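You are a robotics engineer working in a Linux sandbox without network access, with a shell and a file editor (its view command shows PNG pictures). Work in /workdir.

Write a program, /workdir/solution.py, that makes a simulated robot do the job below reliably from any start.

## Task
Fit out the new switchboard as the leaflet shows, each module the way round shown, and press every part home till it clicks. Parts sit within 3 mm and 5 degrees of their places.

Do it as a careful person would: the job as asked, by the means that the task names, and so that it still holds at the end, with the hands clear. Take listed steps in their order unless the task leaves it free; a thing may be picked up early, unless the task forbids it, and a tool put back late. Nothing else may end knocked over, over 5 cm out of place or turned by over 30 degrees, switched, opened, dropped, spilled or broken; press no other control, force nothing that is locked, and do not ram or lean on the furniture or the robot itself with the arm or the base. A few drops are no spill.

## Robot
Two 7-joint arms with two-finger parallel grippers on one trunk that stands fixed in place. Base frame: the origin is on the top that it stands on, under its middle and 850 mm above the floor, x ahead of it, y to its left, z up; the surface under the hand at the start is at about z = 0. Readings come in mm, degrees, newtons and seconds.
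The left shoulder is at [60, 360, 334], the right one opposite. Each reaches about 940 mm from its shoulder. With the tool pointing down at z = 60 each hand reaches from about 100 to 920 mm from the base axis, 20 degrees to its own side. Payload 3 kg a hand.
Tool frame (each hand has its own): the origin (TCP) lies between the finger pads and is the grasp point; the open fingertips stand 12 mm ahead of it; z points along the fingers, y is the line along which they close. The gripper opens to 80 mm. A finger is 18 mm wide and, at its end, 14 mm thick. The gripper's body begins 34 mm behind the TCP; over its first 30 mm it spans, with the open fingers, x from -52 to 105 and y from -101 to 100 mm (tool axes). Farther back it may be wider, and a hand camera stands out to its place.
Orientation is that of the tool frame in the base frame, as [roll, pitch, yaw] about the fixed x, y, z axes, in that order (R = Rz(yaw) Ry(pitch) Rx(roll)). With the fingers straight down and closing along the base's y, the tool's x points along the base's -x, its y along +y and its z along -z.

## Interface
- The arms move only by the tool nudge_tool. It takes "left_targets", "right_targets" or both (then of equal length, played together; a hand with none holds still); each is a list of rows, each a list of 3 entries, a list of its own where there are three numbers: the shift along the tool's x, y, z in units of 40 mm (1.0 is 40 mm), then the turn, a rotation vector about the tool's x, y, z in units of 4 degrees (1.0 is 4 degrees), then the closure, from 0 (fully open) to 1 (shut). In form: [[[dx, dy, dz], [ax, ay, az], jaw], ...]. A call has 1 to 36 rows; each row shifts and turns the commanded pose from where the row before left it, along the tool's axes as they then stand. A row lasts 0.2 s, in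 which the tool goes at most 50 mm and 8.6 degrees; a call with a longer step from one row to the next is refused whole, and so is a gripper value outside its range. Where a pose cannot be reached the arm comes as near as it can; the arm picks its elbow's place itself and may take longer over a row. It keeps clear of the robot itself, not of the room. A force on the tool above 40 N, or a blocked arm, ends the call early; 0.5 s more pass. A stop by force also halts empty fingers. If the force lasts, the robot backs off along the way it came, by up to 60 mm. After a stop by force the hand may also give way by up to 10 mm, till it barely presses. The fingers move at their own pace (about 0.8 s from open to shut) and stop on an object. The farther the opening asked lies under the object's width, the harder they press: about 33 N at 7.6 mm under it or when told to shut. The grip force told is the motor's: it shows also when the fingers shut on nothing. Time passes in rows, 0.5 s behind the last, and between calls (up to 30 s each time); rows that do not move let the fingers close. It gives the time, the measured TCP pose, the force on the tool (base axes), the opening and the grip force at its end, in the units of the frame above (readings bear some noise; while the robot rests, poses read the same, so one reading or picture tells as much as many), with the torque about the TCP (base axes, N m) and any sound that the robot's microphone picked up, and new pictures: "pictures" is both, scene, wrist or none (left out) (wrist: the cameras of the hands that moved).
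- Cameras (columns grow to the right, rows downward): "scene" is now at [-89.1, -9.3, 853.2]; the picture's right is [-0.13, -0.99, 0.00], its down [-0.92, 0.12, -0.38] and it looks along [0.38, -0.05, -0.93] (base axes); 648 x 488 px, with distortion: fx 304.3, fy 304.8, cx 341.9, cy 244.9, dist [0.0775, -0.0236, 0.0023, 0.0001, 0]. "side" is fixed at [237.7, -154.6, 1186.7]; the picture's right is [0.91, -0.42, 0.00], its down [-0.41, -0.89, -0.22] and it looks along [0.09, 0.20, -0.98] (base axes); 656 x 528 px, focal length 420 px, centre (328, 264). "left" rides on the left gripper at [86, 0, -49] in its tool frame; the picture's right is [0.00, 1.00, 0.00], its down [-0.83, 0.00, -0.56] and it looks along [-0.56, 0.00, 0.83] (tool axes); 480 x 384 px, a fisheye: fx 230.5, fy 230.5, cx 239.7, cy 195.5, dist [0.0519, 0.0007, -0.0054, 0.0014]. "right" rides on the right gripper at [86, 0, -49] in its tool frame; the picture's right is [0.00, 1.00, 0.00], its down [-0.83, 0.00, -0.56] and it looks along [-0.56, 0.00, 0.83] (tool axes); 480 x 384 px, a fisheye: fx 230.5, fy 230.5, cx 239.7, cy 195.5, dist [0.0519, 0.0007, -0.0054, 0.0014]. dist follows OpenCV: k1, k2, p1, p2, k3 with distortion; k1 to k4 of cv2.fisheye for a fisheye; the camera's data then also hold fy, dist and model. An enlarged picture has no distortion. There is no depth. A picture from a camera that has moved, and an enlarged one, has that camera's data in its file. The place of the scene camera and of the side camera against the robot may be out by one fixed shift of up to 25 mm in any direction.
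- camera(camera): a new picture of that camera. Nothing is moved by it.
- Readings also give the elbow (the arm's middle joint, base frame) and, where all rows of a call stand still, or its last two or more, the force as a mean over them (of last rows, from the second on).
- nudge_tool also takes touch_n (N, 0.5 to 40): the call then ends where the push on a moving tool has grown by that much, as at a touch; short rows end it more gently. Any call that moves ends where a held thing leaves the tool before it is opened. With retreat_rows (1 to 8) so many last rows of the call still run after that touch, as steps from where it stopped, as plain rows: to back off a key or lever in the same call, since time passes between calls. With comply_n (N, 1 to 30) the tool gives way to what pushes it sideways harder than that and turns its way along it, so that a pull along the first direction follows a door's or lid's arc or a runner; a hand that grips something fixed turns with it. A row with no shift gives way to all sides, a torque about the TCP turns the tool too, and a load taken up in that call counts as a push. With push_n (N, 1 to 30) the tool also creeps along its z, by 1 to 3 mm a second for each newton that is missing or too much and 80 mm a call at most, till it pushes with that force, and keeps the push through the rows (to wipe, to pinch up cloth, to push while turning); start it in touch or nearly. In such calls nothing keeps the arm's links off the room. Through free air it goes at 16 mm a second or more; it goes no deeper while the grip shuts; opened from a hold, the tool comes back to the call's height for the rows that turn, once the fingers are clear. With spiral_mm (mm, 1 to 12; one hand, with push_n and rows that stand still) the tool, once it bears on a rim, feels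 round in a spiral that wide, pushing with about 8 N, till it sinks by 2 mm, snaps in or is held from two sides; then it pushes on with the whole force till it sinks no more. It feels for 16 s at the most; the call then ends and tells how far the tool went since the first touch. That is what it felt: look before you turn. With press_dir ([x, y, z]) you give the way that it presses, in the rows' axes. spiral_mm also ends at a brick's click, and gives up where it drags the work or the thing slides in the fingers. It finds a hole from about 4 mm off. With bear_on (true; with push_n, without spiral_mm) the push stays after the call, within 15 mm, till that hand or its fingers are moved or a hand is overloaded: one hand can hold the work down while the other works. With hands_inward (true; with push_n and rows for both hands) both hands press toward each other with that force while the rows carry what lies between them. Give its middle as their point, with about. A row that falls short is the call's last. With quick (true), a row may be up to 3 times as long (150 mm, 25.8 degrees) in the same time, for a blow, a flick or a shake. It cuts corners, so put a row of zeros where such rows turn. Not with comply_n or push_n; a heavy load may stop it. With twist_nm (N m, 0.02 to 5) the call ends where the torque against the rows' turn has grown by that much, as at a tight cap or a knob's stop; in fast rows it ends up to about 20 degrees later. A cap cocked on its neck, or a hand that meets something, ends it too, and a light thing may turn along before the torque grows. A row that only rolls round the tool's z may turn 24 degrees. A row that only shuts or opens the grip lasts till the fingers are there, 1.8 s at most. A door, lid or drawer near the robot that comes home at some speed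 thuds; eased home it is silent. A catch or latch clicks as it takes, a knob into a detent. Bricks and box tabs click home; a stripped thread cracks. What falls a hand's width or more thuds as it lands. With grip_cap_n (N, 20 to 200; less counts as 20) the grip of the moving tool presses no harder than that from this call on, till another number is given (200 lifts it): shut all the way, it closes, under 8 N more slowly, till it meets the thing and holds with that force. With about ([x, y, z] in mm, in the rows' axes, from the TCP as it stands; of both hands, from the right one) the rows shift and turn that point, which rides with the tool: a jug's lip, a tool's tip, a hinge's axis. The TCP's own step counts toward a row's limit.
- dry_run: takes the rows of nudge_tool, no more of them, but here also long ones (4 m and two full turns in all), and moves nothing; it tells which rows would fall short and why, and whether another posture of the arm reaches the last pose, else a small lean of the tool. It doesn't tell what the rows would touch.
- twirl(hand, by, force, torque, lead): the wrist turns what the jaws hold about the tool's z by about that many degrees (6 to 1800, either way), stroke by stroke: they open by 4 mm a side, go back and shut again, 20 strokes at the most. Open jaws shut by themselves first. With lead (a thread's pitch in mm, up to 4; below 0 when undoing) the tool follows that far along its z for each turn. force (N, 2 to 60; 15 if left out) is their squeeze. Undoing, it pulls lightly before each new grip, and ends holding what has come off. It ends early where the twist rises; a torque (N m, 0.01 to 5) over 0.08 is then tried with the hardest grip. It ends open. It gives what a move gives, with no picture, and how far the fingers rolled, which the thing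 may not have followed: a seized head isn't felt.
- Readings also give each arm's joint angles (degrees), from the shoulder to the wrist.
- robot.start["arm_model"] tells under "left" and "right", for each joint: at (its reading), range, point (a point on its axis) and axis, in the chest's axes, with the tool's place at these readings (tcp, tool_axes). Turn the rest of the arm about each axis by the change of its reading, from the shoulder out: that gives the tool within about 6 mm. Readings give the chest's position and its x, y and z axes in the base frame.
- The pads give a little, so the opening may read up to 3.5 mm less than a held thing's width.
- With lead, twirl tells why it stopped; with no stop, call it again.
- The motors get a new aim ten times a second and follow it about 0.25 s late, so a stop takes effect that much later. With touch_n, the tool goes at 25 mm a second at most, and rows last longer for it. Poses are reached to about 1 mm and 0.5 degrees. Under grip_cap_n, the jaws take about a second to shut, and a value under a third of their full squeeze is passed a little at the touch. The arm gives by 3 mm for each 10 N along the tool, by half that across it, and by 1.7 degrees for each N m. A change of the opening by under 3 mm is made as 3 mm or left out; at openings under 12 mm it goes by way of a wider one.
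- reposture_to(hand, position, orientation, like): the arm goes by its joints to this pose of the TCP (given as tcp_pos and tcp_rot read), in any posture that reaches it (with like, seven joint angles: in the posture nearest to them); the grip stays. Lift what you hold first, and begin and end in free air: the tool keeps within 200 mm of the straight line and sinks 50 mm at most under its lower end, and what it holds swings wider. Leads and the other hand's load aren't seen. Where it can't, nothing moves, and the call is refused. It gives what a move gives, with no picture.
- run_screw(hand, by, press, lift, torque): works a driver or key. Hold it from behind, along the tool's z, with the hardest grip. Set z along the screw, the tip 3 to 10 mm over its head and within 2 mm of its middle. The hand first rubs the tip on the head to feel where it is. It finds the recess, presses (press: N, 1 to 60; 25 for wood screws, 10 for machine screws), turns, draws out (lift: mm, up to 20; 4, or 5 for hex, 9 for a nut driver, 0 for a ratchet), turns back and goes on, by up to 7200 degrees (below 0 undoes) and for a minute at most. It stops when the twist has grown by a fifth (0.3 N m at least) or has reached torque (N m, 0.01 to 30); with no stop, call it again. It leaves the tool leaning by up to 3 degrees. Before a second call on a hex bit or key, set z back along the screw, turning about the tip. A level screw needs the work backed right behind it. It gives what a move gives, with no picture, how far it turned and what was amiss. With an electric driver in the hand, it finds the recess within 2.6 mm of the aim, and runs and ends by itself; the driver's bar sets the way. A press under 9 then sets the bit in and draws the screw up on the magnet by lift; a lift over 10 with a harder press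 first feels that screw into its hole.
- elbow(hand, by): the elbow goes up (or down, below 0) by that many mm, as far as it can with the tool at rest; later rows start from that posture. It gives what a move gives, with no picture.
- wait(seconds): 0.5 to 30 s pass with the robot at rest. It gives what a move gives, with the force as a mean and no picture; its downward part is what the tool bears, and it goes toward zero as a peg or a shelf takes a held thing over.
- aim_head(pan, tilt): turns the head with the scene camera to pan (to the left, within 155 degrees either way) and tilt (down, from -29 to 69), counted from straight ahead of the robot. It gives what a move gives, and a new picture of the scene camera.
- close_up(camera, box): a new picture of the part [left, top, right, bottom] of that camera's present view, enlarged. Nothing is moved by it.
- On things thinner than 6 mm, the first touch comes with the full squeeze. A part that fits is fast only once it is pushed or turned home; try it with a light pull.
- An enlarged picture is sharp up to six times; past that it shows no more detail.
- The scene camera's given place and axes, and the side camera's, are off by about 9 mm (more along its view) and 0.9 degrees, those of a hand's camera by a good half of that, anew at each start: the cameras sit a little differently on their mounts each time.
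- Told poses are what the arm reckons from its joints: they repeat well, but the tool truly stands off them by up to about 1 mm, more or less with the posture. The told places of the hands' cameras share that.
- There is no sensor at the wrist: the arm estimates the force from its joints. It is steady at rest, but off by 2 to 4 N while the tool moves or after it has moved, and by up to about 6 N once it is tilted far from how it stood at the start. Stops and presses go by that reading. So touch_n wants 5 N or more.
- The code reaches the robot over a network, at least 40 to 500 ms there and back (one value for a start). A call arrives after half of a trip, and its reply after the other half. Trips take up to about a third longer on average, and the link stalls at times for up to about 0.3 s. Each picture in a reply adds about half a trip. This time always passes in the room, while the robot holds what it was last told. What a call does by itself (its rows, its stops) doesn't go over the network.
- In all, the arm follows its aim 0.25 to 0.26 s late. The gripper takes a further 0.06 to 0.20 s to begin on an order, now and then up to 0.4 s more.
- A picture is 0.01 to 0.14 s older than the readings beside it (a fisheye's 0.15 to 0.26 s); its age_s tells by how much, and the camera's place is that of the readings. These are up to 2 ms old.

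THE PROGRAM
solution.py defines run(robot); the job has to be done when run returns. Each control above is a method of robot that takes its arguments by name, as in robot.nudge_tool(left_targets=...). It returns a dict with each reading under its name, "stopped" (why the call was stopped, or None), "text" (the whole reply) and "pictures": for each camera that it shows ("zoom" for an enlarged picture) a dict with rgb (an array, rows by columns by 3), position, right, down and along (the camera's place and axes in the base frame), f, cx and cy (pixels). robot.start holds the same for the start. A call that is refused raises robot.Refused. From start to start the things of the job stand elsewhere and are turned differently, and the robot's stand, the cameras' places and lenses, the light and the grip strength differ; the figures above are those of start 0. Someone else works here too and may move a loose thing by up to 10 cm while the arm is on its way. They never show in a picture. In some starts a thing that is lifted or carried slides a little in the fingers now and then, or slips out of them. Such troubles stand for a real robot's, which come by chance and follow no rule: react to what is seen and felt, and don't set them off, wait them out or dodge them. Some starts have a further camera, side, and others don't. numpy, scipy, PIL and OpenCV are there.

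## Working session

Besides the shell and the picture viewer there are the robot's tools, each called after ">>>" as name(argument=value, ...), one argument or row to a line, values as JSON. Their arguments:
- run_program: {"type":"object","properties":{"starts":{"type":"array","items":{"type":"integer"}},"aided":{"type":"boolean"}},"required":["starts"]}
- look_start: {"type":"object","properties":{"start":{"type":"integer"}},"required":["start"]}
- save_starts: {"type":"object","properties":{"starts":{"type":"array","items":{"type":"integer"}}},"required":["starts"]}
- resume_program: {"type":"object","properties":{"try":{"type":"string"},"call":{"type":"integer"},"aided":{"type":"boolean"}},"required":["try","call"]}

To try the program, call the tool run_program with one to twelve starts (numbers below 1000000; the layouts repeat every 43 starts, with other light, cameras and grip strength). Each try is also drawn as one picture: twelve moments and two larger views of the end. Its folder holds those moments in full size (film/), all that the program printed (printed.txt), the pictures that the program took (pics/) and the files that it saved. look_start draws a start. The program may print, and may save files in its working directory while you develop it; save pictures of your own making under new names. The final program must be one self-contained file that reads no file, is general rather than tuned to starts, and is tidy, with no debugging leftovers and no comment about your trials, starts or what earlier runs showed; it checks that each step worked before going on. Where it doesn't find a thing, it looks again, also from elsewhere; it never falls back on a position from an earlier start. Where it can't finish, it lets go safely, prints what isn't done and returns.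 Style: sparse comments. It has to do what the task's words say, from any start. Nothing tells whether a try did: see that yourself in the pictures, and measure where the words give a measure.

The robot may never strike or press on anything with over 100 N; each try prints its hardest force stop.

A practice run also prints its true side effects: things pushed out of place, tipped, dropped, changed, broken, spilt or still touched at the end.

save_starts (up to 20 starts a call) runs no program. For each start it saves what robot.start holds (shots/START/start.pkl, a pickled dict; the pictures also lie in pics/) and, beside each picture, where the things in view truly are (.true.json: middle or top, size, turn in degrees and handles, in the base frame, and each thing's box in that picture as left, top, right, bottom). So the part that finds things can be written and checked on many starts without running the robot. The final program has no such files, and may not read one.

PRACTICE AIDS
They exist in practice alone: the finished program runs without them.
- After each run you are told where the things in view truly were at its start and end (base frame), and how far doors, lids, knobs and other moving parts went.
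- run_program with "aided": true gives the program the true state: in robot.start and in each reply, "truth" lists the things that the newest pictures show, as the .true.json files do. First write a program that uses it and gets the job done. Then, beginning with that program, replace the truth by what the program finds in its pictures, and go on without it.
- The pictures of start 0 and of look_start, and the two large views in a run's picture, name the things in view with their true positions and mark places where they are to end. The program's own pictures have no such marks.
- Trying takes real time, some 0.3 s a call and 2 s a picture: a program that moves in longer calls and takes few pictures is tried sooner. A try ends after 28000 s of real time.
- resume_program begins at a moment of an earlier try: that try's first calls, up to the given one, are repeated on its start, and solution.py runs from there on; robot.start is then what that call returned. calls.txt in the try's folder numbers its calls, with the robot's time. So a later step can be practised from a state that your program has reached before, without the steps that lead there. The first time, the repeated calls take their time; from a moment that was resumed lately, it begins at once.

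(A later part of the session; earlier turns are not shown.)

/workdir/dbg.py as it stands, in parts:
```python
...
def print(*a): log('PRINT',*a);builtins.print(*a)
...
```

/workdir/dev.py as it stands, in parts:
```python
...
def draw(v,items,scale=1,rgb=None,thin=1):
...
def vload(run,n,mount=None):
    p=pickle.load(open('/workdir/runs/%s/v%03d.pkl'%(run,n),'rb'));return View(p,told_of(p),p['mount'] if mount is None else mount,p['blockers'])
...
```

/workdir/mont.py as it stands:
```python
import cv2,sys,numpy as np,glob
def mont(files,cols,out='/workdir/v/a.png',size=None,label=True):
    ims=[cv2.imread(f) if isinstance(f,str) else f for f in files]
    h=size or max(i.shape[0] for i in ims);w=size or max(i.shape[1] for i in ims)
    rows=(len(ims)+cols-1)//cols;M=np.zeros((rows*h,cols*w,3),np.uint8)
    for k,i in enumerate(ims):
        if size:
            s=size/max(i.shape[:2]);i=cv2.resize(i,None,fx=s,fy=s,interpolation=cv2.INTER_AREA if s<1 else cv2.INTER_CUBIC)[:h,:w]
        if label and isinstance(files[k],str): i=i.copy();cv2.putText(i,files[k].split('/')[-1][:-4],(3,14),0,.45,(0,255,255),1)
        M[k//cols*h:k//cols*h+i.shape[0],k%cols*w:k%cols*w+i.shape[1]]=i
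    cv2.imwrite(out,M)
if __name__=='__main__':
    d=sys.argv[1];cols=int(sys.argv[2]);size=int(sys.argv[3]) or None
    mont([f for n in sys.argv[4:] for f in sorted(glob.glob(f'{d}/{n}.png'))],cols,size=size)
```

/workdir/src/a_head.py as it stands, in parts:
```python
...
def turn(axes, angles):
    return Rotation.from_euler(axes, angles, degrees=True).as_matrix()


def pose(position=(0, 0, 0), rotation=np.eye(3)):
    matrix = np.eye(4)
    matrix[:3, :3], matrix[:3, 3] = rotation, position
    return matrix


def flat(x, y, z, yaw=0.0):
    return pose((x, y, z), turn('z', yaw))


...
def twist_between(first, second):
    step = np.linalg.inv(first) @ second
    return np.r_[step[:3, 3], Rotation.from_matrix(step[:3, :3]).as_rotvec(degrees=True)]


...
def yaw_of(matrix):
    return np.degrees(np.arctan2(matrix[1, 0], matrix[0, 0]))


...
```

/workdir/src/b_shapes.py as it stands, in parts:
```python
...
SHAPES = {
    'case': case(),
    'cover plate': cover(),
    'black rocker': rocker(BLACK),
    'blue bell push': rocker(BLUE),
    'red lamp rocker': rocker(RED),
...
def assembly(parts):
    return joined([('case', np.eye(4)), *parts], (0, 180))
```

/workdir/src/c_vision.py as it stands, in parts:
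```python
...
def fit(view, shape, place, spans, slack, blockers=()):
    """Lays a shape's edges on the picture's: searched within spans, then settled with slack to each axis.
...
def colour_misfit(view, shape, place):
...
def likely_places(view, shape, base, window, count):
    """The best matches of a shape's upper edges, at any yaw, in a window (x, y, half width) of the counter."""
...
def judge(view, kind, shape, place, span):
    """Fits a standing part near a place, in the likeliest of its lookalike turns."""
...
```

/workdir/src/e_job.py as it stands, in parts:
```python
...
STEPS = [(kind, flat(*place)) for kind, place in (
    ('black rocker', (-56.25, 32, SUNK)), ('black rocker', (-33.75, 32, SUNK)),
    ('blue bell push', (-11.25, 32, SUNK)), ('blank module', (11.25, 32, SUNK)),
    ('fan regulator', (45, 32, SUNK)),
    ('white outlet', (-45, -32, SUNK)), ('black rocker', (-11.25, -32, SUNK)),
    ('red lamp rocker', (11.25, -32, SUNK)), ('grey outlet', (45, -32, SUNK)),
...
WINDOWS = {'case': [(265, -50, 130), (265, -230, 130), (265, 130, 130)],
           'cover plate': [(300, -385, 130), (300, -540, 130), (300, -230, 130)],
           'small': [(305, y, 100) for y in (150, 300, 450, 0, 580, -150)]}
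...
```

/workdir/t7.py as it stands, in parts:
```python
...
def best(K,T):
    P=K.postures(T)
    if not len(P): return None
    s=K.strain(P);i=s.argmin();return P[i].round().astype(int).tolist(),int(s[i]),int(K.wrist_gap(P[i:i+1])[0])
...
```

View /workdir/v/a.png

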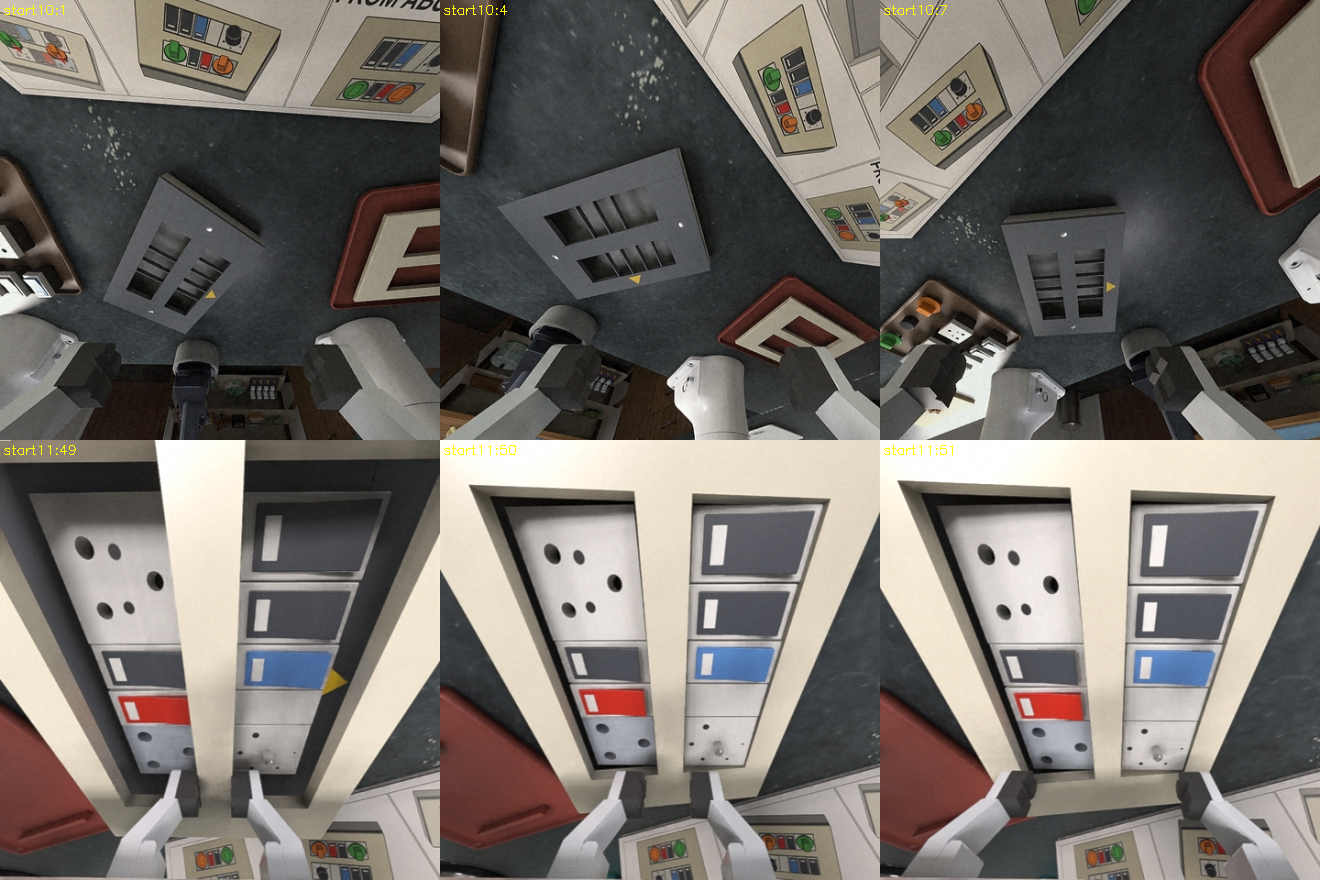

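```bash
cd /workdir && cat > t17.py <<'E'
from dev import *
exec(open('src/d_motion.py').read());exec(open('src/e_job.py').read())
B=assembly([])
for k in (1,4,7):
    v=vload('023_start10',k)
    for p in likely_places(v,B,flat(0,0,0),WINDOWS['case'][0],3):
        s=judge(v,'case',B,p,4);p2,b=fit(v,B,s.place,[2,2,8,0,0,0],[9,9,9,2,2,9])
        print(k,p[:2,3],round(yaw_of(p)),'sup %.2f ev %.0f'%(s.support,s.evidence),round(yaw_of(s.place)),'col %.2f'%colour_misfit(v,B,s.place),'free %.2f'%b.mean(),v.image.mean())
B=assembly(STEPS[:9]);C=flat(215.43,-80.21,0,-27.36);S=SHAPES['cover plate'];ims=[]
for k,z in ((49,60),(50,44),(51,44),(55,36)):
    v=vload('023_start11',k);best=None
    for roll in (-3,-1.5,0,1.5,3):
        T=C@pose((0,0,z),turn('x',roll));T,b=fit(v,S,T,[3,3,6,0,1,0],[3,3,5,2,2,1]);T,b=fit(v,S,T,[1,1,1,1,1,0],[3,3,5,2,2,1])
        if best is None or b.mean()>best[1]: best=T,b.mean()
    T=best[0];C2,b=fit(v,B,C,[3,3,0,0,0,1],[3,3,0,0,0,1],[(T,S.solids)]);C3,b3=fit(v,B,C2,[1,1,2,0,0,0],[3,3,3,1,1,1],[(T,S.solids)])
    print(k,'cover',twist_between(C,T),'%.2f'%best[1],'case',twist_between(C,C2),'%.2f'%b.mean(),'free',twist_between(C,C3),'%.2f'%b3.mean())
    if k==49:
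      for kind,seat in STEPS[:9]:
        m,bb=fit(v,SHAPES[kind],C2@seat,[1.5,1.5,0,0,0,0],[2,2,0,0,0,1],[(T,S.solids),(C2,assembly([s for s in STEPS[:9] if s[1] is not seat]).solids)]);print('   ',kind,twist_between(C2@seat,m)[[0,1,5]],'%.2f'%bb.mean(),len(bb))
    ims.append(draw(v,[(S,T),(B,C2)] if 0 else [(S,T)],1.5))
cv2.imwrite('v/a.png',np.hstack(ims[:2]))
E
python3 t17.py
```

```text
1 [258.  21.] 145 sup 0.07 ev -39 145 col 4.18 free 0.33 80.246895
1 [294.  -6.] -38 sup 0.02 ev -59 -35 col 3.73 free 0.27 80.246895
1 [237.  33.] 145 sup -0.02 ev -62 145 col 4.32 free 0.48 80.246895
4 [252.  24.] 142 sup 0.24 ev -43 143 col 0.07 free 0.50 79.45676
4 [273.  12.] -35 sup -0.04 ev -68 146 col 4.26 free 0.50 79.45676
4 [216.  51.] 142 sup -0.06 ev -74 141 col 4.18 free 0.48 79.45676
7 [258.  15.] 145 sup 0.11 ev -30 145 col 4.03 free 0.34 76.23051
7 [294. -12.] -38 sup 0.01 ev -60 -37 col 3.85 free 0.28 76.23051
7 [237.  30.] 145 sup 0.00 ev -61 -31 col 3.81 free 0.25 76.23051
49 cover [-0.04 -0.18 59.85  0.25 -0.18  0.01] 0.95 case [-0.1   0.   -0.   -0.   -0.    0.02] 0.68 free [-0.08 -0.11 -0.19 -0.19 -0.01  0.04] 0.69
    black rocker [0.07 0.08 0.23] 0.74 84
    black rocker [-0.05 -0.49 -0.04] 0.87 77
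    blue bell push [-0.18  0.05 -0.2 ] 0.66 74
    blank module [ 0.17 -0.15  0.04] 0.68 21
    fan regulator [-0.05 -0.13  0.5 ] 0.76 43
    white outlet [ 0.05 -0.01  0.36] 0.90 65
    black rocker [-0.7   0.42  0.87] 0.68 62
    red lamp rocker [0.18 0.24 0.91] 0.60 61
    grey outlet [-0.47  0.09  0.09] 0.76 41
50 cover [ 2.35  1.04 48.2  -3.26 -0.02 -0.07] 0.57 case [-0.16  0.18 -0.   -0.    0.    0.08] 0.66 free [-0.21  0.07 -0.29 -0.13  0.11  0.08] 0.67
51 cover [-0.04  0.02 46.35 -4.21  0.62 -0.47] 0.55 case [-0.26 -0.13 -0.   -0.    0.    0.09] 0.67 free [-0.32 -0.19 -0.15 -0.07  0.11  0.09] 0.68
55 cover [ 0.94 -0.21 40.23  3.31  0.2  -0.16] 0.52 case [-0.29  0.14 -0.    0.    0.    0.11] 0.68 free [-0.39  0.07 -0.27 -0.04  0.16  0.1 ] 0.69
```

```bash
cd /workdir; ls; wc -l src/*.py dbg.py; cat src/a_head.py src/b_shapes.py
```

```text
__pycache__
ba.py
ba2.py
ba3.py
build.sh
cal0.py
dbg.py
dev.py
e1.py
e2.py
e3.py
e4.py
e5.py
e6.py
e7.py
geo0.py
k1.npy
kin.py
lib0.py
m2.py
mont.py
mounts.pk
pics
runs
shots
sm.py
solution.py
src
start0
sub.py
t10.py
t11.py
t12.py
t13.py
t14.py
t15.py
t16.py
t17.py
t2.py
t3.py
t4.py
t5.py
t6.py
t7.py
t8.py
t9.py
t_plan.py
truth.py
v
vis0.py
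   71 src/a_head.py
  144 src/b_shapes.py
  221 src/c_vision.py
  325 src/d_motion.py
  446 src/e_job.py
  321 src/e_job_old.py
   60 dbg.py
 1588 total
"""Fit out the modular switchboard: modules, cover plate, fan knob, safety caps.

Lengths are in mm, angles in degrees, poses are 4 x 4 matrices in the base frame.
"""
from dataclasses import dataclass

import cv2
import numpy as np
from scipy.optimize import least_squares
from scipy.spatial.distance import cdist
from scipy.spatial.transform import Rotation


# ---------------------------------------------------------------- poses

def turn(axes, angles):
    return Rotation.from_euler(axes, angles, degrees=True).as_matrix()


def pose(position=(0, 0, 0), rotation=np.eye(3)):
    matrix = np.eye(4)
    matrix[:3, :3], matrix[:3, 3] = rotation, position
    return matrix


def flat(x, y, z, yaw=0.0):
    return pose((x, y, z), turn('z', yaw))


def pointing_down(position, yaw, lean=0.0):
    """A tool pose with the camera's side toward yaw; lean raises that side."""
    return pose(position, turn('ZXY', [yaw, 180, lean]))


def shifted(matrix, by):
    return pose(matrix[:3, 3] + by, matrix[:3, :3])


def twisted(matrix, twist):
    """The pose shifted and turned along its own axes."""
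    return matrix @ pose(twist[:3], Rotation.from_rotvec(twist[3:], degrees=True).as_matrix())


def twist_between(first, second):
    step = np.linalg.inv(first) @ second
    return np.r_[step[:3, 3], Rotation.from_matrix(step[:3, :3]).as_rotvec(degrees=True)]


def apply(matrix, points):
    return np.asarray(points, float) @ matrix[:3, :3].T + matrix[:3, 3]


def yaw_of(matrix):
    return np.degrees(np.arctan2(matrix[1, 0], matrix[0, 0]))


def lean_of(tool):
    return np.degrees(np.arcsin(tool[2, 0]))


def wrap(angle, period=360):
    return (angle + period / 2) % period - period / 2


def norm(vectors):
    return np.linalg.norm(vectors, axis=-1)


def apart(first, second):
    return norm(first[:2, 3] - second[:2, 3])


# ---------------------------------------------------------------- the parts, each in its own frame

def path(*corners, piece=5):
    """A polyline cut into short pieces."""
    pieces = []
    for start, end in zip(corners, corners[1:]):
        points = np.linspace(start, end, int(np.ceil(norm(np.subtract(end, start)) / piece)) + 1)
        pieces += zip(points, points[1:])
    return pieces


def rectangle(width, length, z, x=0, y=0, piece=5):
    corners = [(x + a * width / 2, y + b * length / 2, z) for a, b in ((1, 1), (-1, 1), (-1, -1), (1, -1), (1, 1))]
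    return path(*corners, piece=piece)


def circle(diameter, z, x=0, y=0):
    angles = np.linspace(0, 2 * np.pi, max(8, int(diameter * 0.8)), endpoint=False)
    out = np.c_[np.cos(angles), np.sin(angles), 0 * angles] * diameter / 2
    along = np.c_[-out[:, 1], out[:, 0], 0 * angles] * angles[1] * 0.4
    return list(zip(out + (x, y, z) - along, out + (x, y, z) + along))


def uprights(width, length, low, high):
    return [piece for a in (-1, 1) for b in (-1, 1)
            for piece in path((a * width / 2, b * length / 2, low), (a * width / 2, b * length / 2, high))]


def block(width, length, low, high, x=0, y=0):
    return (x - width / 2, y - length / 2, low), (x + width / 2, y + length / 2, high)


def drum(diameter, low, high):
    return [block(diameter * np.cos(a), diameter * np.sin(a), low, high) for a in np.radians([15, 35, 55, 75])]


class Shape:
    """Edges to be seen, solid blocks and spots of known colour; the origin is under the middle of the foot."""

    def __init__(self, edges, blocks, spots, lookalikes=(0,)):
        self.edges = np.array(edges, float)
        self.blocks = np.array(blocks, float)
        self.solids = self.blocks + [[0.15], [-0.15]]
        self.spots = np.array([place for place, _ in spots], float)
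        self.colours = np.array([colour for _, colour in spots], float)
        self.lookalikes = lookalikes
        self.radius = norm(self.edges).max()
        self.top = self.blocks[:, 1, 2].max()


WHITE, GREY, BLACK, HOLE = (210, 208, 206), (178, 183, 196), (70, 71, 76), (52, 51, 51)
BLUE, RED, GREEN, ORANGE = (96, 138, 195), (198, 58, 45), (90, 166, 82), (222, 133, 58)
SLATE, YELLOW, CREAM = (93, 92, 96), (205, 175, 63), (180, 168, 145)
FACE, QUARTERS = 33, (0, 90, 180, 270)


def module(width, colour, edges=(), blocks=(), spots=(), lookalikes=QUARTERS):
    body = width - 2.4, 39.8
    edges = [*rectangle(width, 44, FACE), *rectangle(width, 44, 24), *uprights(width, 44, 24, FACE),
             *rectangle(*body, 3), *uprights(*body, 3, 23), *edges]
    rim = [((x * (width / 2 - 4), y * 19.7, FACE), colour) for x in (-1, 1) for y in (-1, 1)]
    return Shape(edges, [block(width, 44, 24, FACE), block(*body, 1.5, 24), *blocks], [*rim, *spots], lookalikes)


def rocker(colour):
    def sloped(points):
        return np.add(points, np.array(points)[..., 1:2] * [0, 0, 0.077] + [0, 0, 35.55])

    edges = [*sloped(rectangle(16.8, 35.3, 0) + rectangle(11, 5.5, 0.2, y=-12.7)), *rectangle(16.8, 35.3, FACE)]
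    spots = [*((sloped((x, y, 0.2)), colour) for x in (-3, 3) for y in (0, 12.7)),
             *((sloped((x, -12.7, 0.2)), WHITE) for x in (-2, 2))]
    return module(21.7, WHITE, edges, [block(16.8, 35.3, FACE, 34.2), block(16.8, 5, FACE, 36.5, y=15.1)], spots, (0, 180))


def holed(colour, holes, edges=(), blocks=()):
    """A wide module with round marks; what the marks' quarter turns would cover is plain."""
    centres = np.array([(x, y, FACE) for _, x, y in holes])
    plain = [point for angle in QUARTERS[1:] for point in centres @ turn('z', angle) if norm(centres - point).min() > 6.5]
    spots = [*((point, HOLE) for point, (size, _, _) in zip(centres, holes) if size > 2.5),
             *((point, colour) for point in plain)]
    rims = [piece for size, x, y in holes for piece in circle(size, FACE, x, y)]
    return module(44.2, colour, [*rims, *edges], blocks, spots)


def cap(colour):
    edges = [*circle(39.9, 9), *circle(39.9, 11), *circle(38.1, 12.3), *rectangle(13.5, 22.6, 26.2, piece=4),
             *rectangle(13.6, 23.9, 12.3, piece=4), *uprights(14, 23.1, 13.3, 25.2)]
    spots = [*(((0, y, 26.2), colour) for y in (-7, 0, 7)), *(((x, 0, 12.3), colour) for x in (-14, 14))]
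    return Shape(edges, [*drum(39.9, 9, 11), *drum(38.1, 11, 12.3), block(13.5, 22.6, 12.3, 26.2)], spots)


def case():
    edges = rectangle(222, 152, 36, piece=10) + path((-10.4, 56.8, 36), (10.4, 56.8, 36), (0, 71.2, 36), (-10.4, 56.8, 36))
    for y, walls in ((32, (-67.5, -45, -22.5, 0, 22.5, 67.5)), (-32, (-67.5, -22.5, 0, 22.5, 67.5))):
        for left, right in zip(walls, walls[1:]):
            edges += rectangle(right - left - 2.2, 41, 36, (left + right) / 2, y, piece=7)
    spots = [*(((x, 61, 36), YELLOW) for x in (-2, 0, 2)),
             *(((x, y, 36), SLATE) for x, y in ((0, -61), (-30, 61), (30, 61), (0, 0)))]
    return Shape(edges, [block(222, 152, 0, 36)], spots, (0, 180))


def cover():
    edges = rectangle(222.1, 151.3, 7.45, piece=10) + rectangle(221.6, 151.9, 1.1, piece=10)
    edges += [piece for z in (0, 8) for y in (32.05, -32.05) for piece in rectangle(136.1, 46.2, z, y=y, piece=8)]
    blocks = [block(221.6, 17.9, 0, 7.45), *(block(221.6, 20.5, 0, 7.45, y=side * 65.4) for side in (1, -1)),
              *(block(42.8, 151.3, 0, 7.45, x=side * 89.45) for side in (1, -1)), block(140, 17.9, 0, 8),
              *(block(140, 2, 0, 8, y=side * 56.15) for side in (1, -1)),
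              *(block(2, 114, 0, 8, x=side * 69.05) for side in (1, -1))]
    return Shape(edges, blocks, [((x, y, 8), CREAM) for x in (-85, -40, 40, 85) for y in (-65, 0, 65)])


SHAPES = {
    'case': case(),
    'cover plate': cover(),
    'black rocker': rocker(BLACK),
    'blue bell push': rocker(BLUE),
    'red lamp rocker': rocker(RED),
    'blank module': module(21.7, WHITE, spots=[((0, y, FACE), WHITE) for y in (-12, -6, 0, 6, 12)], lookalikes=(0,)),
    'fan regulator': holed(WHITE, [(1.5 + 0.68 * i, *turn('z', -60 * i)[:2, 1] * 17.3) for i in range(5)],
                           circle(4, 42.4), drum(6, FACE, 42.3)),
    'white outlet': holed(WHITE, [(5.9, 0, 11.3), (5.9, -9.5, -10.7), (5.9, 9.5, -10.7), (4.2, -8.4, -0.9), (4.2, 8.4, -0.9)]),
    'grey outlet': holed(GREY, [(8.3, 0, 14.4), (8.3, -12.7, -11.1), (8.3, 12.7, -11.1)]),
    'knob': Shape(circle(24.6, 16) + circle(25.6, 0.4), drum(24.6, 0, 16),
                  [((x, y, 16), BLACK) for x in (-5, 5) for y in (-5, 5)]),
    'green cap': cap(GREEN),
    'orange cap': cap(ORANGE),
}

TRAY_FLOOR = 4
RESTING_HEIGHT = {'case': 0, 'cover plate': 16}
SMALL_PARTS = [kind for kind in SHAPES if kind not in RESTING_HEIGHT]


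def joined(parts, lookalikes=(0,)):
    """Parts at places that differ by quarter turns, as one shape."""
    parts = [(SHAPES[kind], place) for kind, place in parts]
    return Shape(np.vstack([apply(place, shape.edges) for shape, place in parts]),
                 np.vstack([np.sort(apply(place, shape.blocks), axis=1) for shape, place in parts]),
                 [spot for shape, place in parts for spot in zip(apply(place, shape.spots), shape.colours)], lookalikes)


def assembly(parts):
    return joined([('case', np.eye(4)), *parts], (0, 180))
```

```bash
cd /workdir; cat src/c_vision.py
```

```text
# ---------------------------------------------------------------- vision

FAIR = 0.33


class View:
    """An enlarged (pinhole) picture of a hand camera, with what is known to block its sight."""

    def __init__(self, picture, told, mount, blockers):
        self.told, self.camera = told, twisted(told, mount)
        self.focal, self.middle = picture['f'], np.array([picture['cx'], picture['cy']])
        self.image = cv2.GaussianBlur(np.asarray(picture['rgb'], np.float32), (0, 0), 0.8)
        self.size = np.array(self.image.shape[1::-1])
        self.blockers, self.maps = blockers, {}

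    def project(self, points, camera=None):
        local = apply(np.linalg.inv(self.camera if camera is None else camera), points)
        return local[..., :2] / np.maximum(local[..., 2:], 1) * self.focal + self.middle

    def on_level(self, pixels, z):
        rays = np.c_[(pixels - self.middle) / self.focal, np.ones(len(pixels))] @ self.camera[:3, :3].T
        return self.camera[:3, 3] + rays * (z - self.camera[2, 3]) / np.minimum(rays[:, 2:], -0.2)

    def sample(self, pixels):
        return cv2.remap(self.image, pixels.astype(np.float32), None, cv2.INTER_LINEAR,
                         borderMode=cv2.BORDER_REPLICATE)

    def shows(self, points, blockers=()):
        pixels = self.project(points)
        shown = ((pixels > 3) & (pixels < self.size - 4)).all(-1)
        for place, boxes in [*self.blockers, *blockers]:
            back = np.linalg.inv(place)
            start = apply(back, points)[:, None]
            way = apply(back, self.camera[:3, 3]) - start + 1e-9
            low, high = (boxes[:, 0] - start) / way, (boxes[:, 1] - start) / way
            enters, leaves = np.minimum(low, high).max(-1), np.maximum(low, high).min(-1)
            shown &= ~(np.maximum(enters, 0) < np.minimum(leaves, 1)).any(1)
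        return shown

    def edge_maps(self, z, corner, size, cell):
        """Seen from straight above at a level: how clearly an edge runs in each of eight directions."""
        key = z, *corner, *size, cell
        if key not in self.maps:
            fine = int(np.ceil(cell / 0.9))
            x, y = np.meshgrid(*(corner[i] + np.arange(size[i] * fine) * cell / fine for i in (0, 1)))
            pixels = self.project(np.dstack([x, y, np.full_like(x, z)]))
            above = cv2.GaussianBlur(self.sample(pixels), (0, 0), 0.8)
            inside = ((pixels > 2) & (pixels < self.size - 3)).all(-1)
            dx, dy = (cv2.Sobel(above, cv2.CV_32F, *order) / 4 for order in ((1, 0), (0, 1)))
            floor = 4 + 0.06 * above.mean(-1)
            maps = []
            for angle in np.arange(8) * np.pi / 8:
                across, along = (norm(dx * np.float32(np.cos(a)) + dy * np.float32(np.sin(a)))
                                 for a in (angle + np.pi / 2, angle))
                clear = np.maximum(across - 2 * along, 0)
                clear = np.where(inside, clear / (clear + floor), np.float32(0.2))
                maps.append(cv2.dilate(clear, np.ones((fine + 1 | 1,) * 2))[::fine, ::fine].copy())
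            self.maps[key] = maps
        return self.maps[key]


class Contour:
    """The picture's edges that run beside each visible piece of a shape's outline."""

    def __init__(self, view, shape, place, reach, blockers=()):
        blockers = [(place, shape.solids), *blockers]
        ends = apply(place, shape.edges)
        pixels = view.project(ends)
        along = pixels[:, 1] - pixels[:, 0]
        self.shown = (view.shows(ends[:, 0], blockers) & view.shows(ends[:, 1], blockers)
                      & (norm(along) > 1.5))
        self.view, self.count = view, int(self.shown.sum())
        if not self.count:
            return
        pixels, along = pixels[self.shown], along[self.shown]
        self.points = shape.edges[self.shown].mean(1)
        self.normals = along[:, ::-1] * [1, -1] / norm(along)[:, None]
        self.pixels = view.project(apply(place, self.points))
        self.scale = view.focal / apply(np.linalg.inv(view.camera) @ place, self.points)[:, 2]
        span = int(reach * self.scale.max()) + 4
        steps = np.arange(-span, span + 1)
        line = self.pixels[:, None] + steps[:, None] * self.normals[:, None]
        profile = np.mean([view.sample(line + t * along[:, None]) for t in np.linspace(-0.4, 0.4, 7)], 0)
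        slope = norm(profile[:, 2:] - profile[:, :-2])
        before, here, after = slope[:, :-2], slope[:, 1:-1], slope[:, 2:]
        peak = (here >= before) & (here > after)
        floor = 2.5 + 0.04 * profile[:, 2:-2].mean(-1)
        self.offsets = steps[2:-2] + peak * 0.5 * (before - after) / np.minimum(before - 2 * here + after, -1e-6)
        self.weights = peak * here ** 2 / (here ** 2 + floor ** 2)

    def moves(self, place, camera=None):
        """How far, in pixels, each piece lies from where the picture was read."""
        return ((self.view.project(apply(place, self.points), camera) - self.pixels) * self.normals).sum(-1)

    def nearest(self, moves, width):
        """Offset and weight of the edge that suits each piece best."""
        spread = np.maximum(width * self.scale, 0.7)[:, None]
        weights = self.weights * np.exp(-0.5 * ((self.offsets - moves[:, None]) / spread) ** 2)
        best = np.arange(self.count), weights.argmax(1)
        return self.offsets[best], weights[best]

    def slopes(self, place):
        return np.array([self.moves(twisted(place, 0.01 * axis)) for axis in np.eye(6)]).T / 0.01

    def best_twist(self, place, spans, step):
        """Tries a grid of twists within the spans."""
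        slopes = self.slopes(place)
        effect = np.percentile(np.abs(slopes) / self.scale[:, None], 90, axis=0)
        counts = np.floor(np.asarray(spans) * effect / step + 0.5).astype(int)
        twists = np.stack(np.meshgrid(*[np.linspace(-s, s, 2 * n + 1) if n else [0]
                                        for s, n in zip(spans, counts)]), -1).reshape(-1, 6)
        width = self.offsets.shape[1]
        spread = np.maximum(0.7 * step * self.scale, 1)[:, None, None]
        lags = np.arange(width)[:, None] - np.arange(width)
        table = (self.weights[:, None] * np.exp(-0.5 * (lags / spread) ** 2)).max(-1)
        index = np.clip(np.rint(twists @ slopes.T).astype(int) + width // 2, 0, width - 1)
        scores = table[np.arange(self.count), index].mean(1)
        scores -= 0.01 * norm(twists / np.maximum(spans, 1e-6))
        return twists[scores.argmax()]


def fit(view, shape, place, spans, slack, blockers=()):
    """Lays a shape's edges on the picture's: searched within spans, then settled with slack to each axis.

    Gives the pose and, for each visible piece of edge, how well the picture bears it out (0 to 1).
    """
    reach = max(spans[:3]) * 1.3 + np.radians(max(spans[3:])) * shape.radius + 1
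    contour = Contour(view, shape, place, reach, blockers)
    if contour.count < 8:
        return place, np.zeros(1)
    step = max(0.5, max(spans[:3]) / 8, 1 / contour.scale.mean())
    place = twisted(place, contour.best_twist(place, spans, step))
    stiffness = 1 / np.maximum(slack, 1e-4) ** 2
    total = np.zeros(6)
    for width in (step, 0.5, 0.3):
        contour = Contour(view, shape, place, 3 * width, blockers)
        if contour.count < 8:
            return place, np.zeros(1)
        slopes, twist = contour.slopes(place), np.zeros(6)
        for _ in range(6):
            offsets, weights = contour.nearest(slopes @ twist, width)
            weighed = slopes.T * weights / np.maximum(0.5 * contour.scale, 1) ** 2
            twist = np.linalg.solve(weighed @ slopes + np.diag(stiffness), weighed @ offsets - stiffness * total)
        place, total = twisted(place, twist), total + twist
    return place, contour.nearest(contour.moves(place), 0.45)[1] ** 2


def colour_misfit(view, shape, place):
    spots = apply(place, shape.spots)
    shown = view.shows(spots, [(place, shape.solids)])
    if shown.sum() < len(spots) / 2:
        return 9.0
    seen, wanted = np.log(view.sample(view.project(spots[shown])[None])[0] + 15), np.log(shape.colours[shown] + 15)
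    lighter = (seen - wanted).mean(1)
    tint = norm(seen - wanted - lighter[:, None]) / (0.15 + 0.35 * norm(wanted - wanted.mean(1, keepdims=True)))
    shade = (lighter - np.clip(np.median(lighter), -0.35, 0.25)) / 0.45
    misfit = np.minimum(tint ** 2 + np.minimum(shade ** 2, 4), 9)
    return max(misfit[(wanted == colour).all(1)].mean() for colour in wanted)


def likely_places(view, shape, base, window, count):
    """The best matches of a shape's upper edges, at any yaw, in a window (x, y, half width) of the counter."""
    edges = apply(base, shape.edges)
    middles, ways = edges.mean(1), edges[:, 1] - edges[:, 0]
    low, high = np.sort(apply(base, shape.blocks), axis=1).transpose(1, 0, 2)
    covered = ((middles[:, None] > low - 0.3) & (middles[:, None] < high + [0.3, 0.3, -1.5]))[..., :2].all(-1)
    upper = (np.abs(ways[:, 2]) < 0.3 * norm(ways)) & ~(covered & (middles[:, 2:] < high[:, 2] - 1.5)).any(1)
    middles, ways = middles[upper], ways[upper]
    cell, rim = (1.5, 27) if shape.radius < 70 else (3, 47)
    size = int(2 * window[2] / cell)
    corner = np.subtract(window[:2], window[2] + rim * cell)
    maps = [view.edge_maps(2 * round(z / 2), corner, (size + 2 * rim,) * 2, cell) for z in middles[:, 2]]
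    yaws = np.linspace(0, 360, 48 if shape.radius < 70 else 144, endpoint=False)
    scores = np.zeros((len(yaws), size, size), np.float32)
    for score, yaw in zip(scores, yaws):
        shifts = np.rint(middles @ turn('z', yaw).T / cell).astype(int) + rim
        directions = np.rint((np.degrees(np.arctan2(ways[:, 1], ways[:, 0])) + yaw) / 22.5).astype(int) % 8
        for level, (x, y, _), direction in zip(maps, shifts, directions):
            score += level[direction][y:y + size, x:x + size]
    best, places = scores.max(0) / len(middles), []
    while len(places) < count and best.max() > 0.3:
        y, x = np.unravel_index(best.argmax(), best.shape)
        places.append(flat(*corner + (np.array([x, y]) + rim) * cell, 0, yaws[scores[:, y, x].argmax()]) @ base)
        cv2.circle(best, (int(x), int(y)), 8, 0, -1)
    return places


@dataclass(eq=False)
class Sighting:
    kind: str
    place: np.ndarray
    support: float
    evidence: float


def judge(view, kind, shape, place, span):
    """Fits a standing part near a place, in the likeliest of its lookalike turns."""
    sightings = []
    swing = 0 if kind == 'knob' else np.degrees(span / shape.radius * 2)
    for angle in shape.lookalikes:
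        fitted, borne = fit(view, shape, place @ flat(0, 0, 0, angle), [span, span, 0, 0, 0, swing], [9, 9, 0, 0, 0, swing])
        misfit = colour_misfit(view, shape, fitted)
        sightings.append(Sighting(kind, fitted, borne.mean() - 0.06 * misfit, (borne - 0.4).sum() - 4 * misfit))
    return max(sightings, key=lambda sighting: sighting.evidence)


def recognise(view, shapes, window):
    """The parts of these shapes that stand in a window of the counter."""
    sightings, kept = [], []
    for kind, shape in shapes.items():
        base = flat(0, 0, RESTING_HEIGHT.get(kind, TRAY_FLOOR))
        wide = shape.radius > 70
        sightings += [judge(view, kind, shape, place, 4 if wide else 2.5)
                      for place in likely_places(view, shape, base, window, 2 if wide else 7)]
    for sighting in sorted(sightings, key=lambda sighting: -sighting.evidence):
        gap = 100 if shapes[sighting.kind].radius > 70 else 20
        if sighting.support > FAIR and all(apart(sighting.place, other.place) > gap for other in kept):
            kept.append(sighting)
    return kept
```

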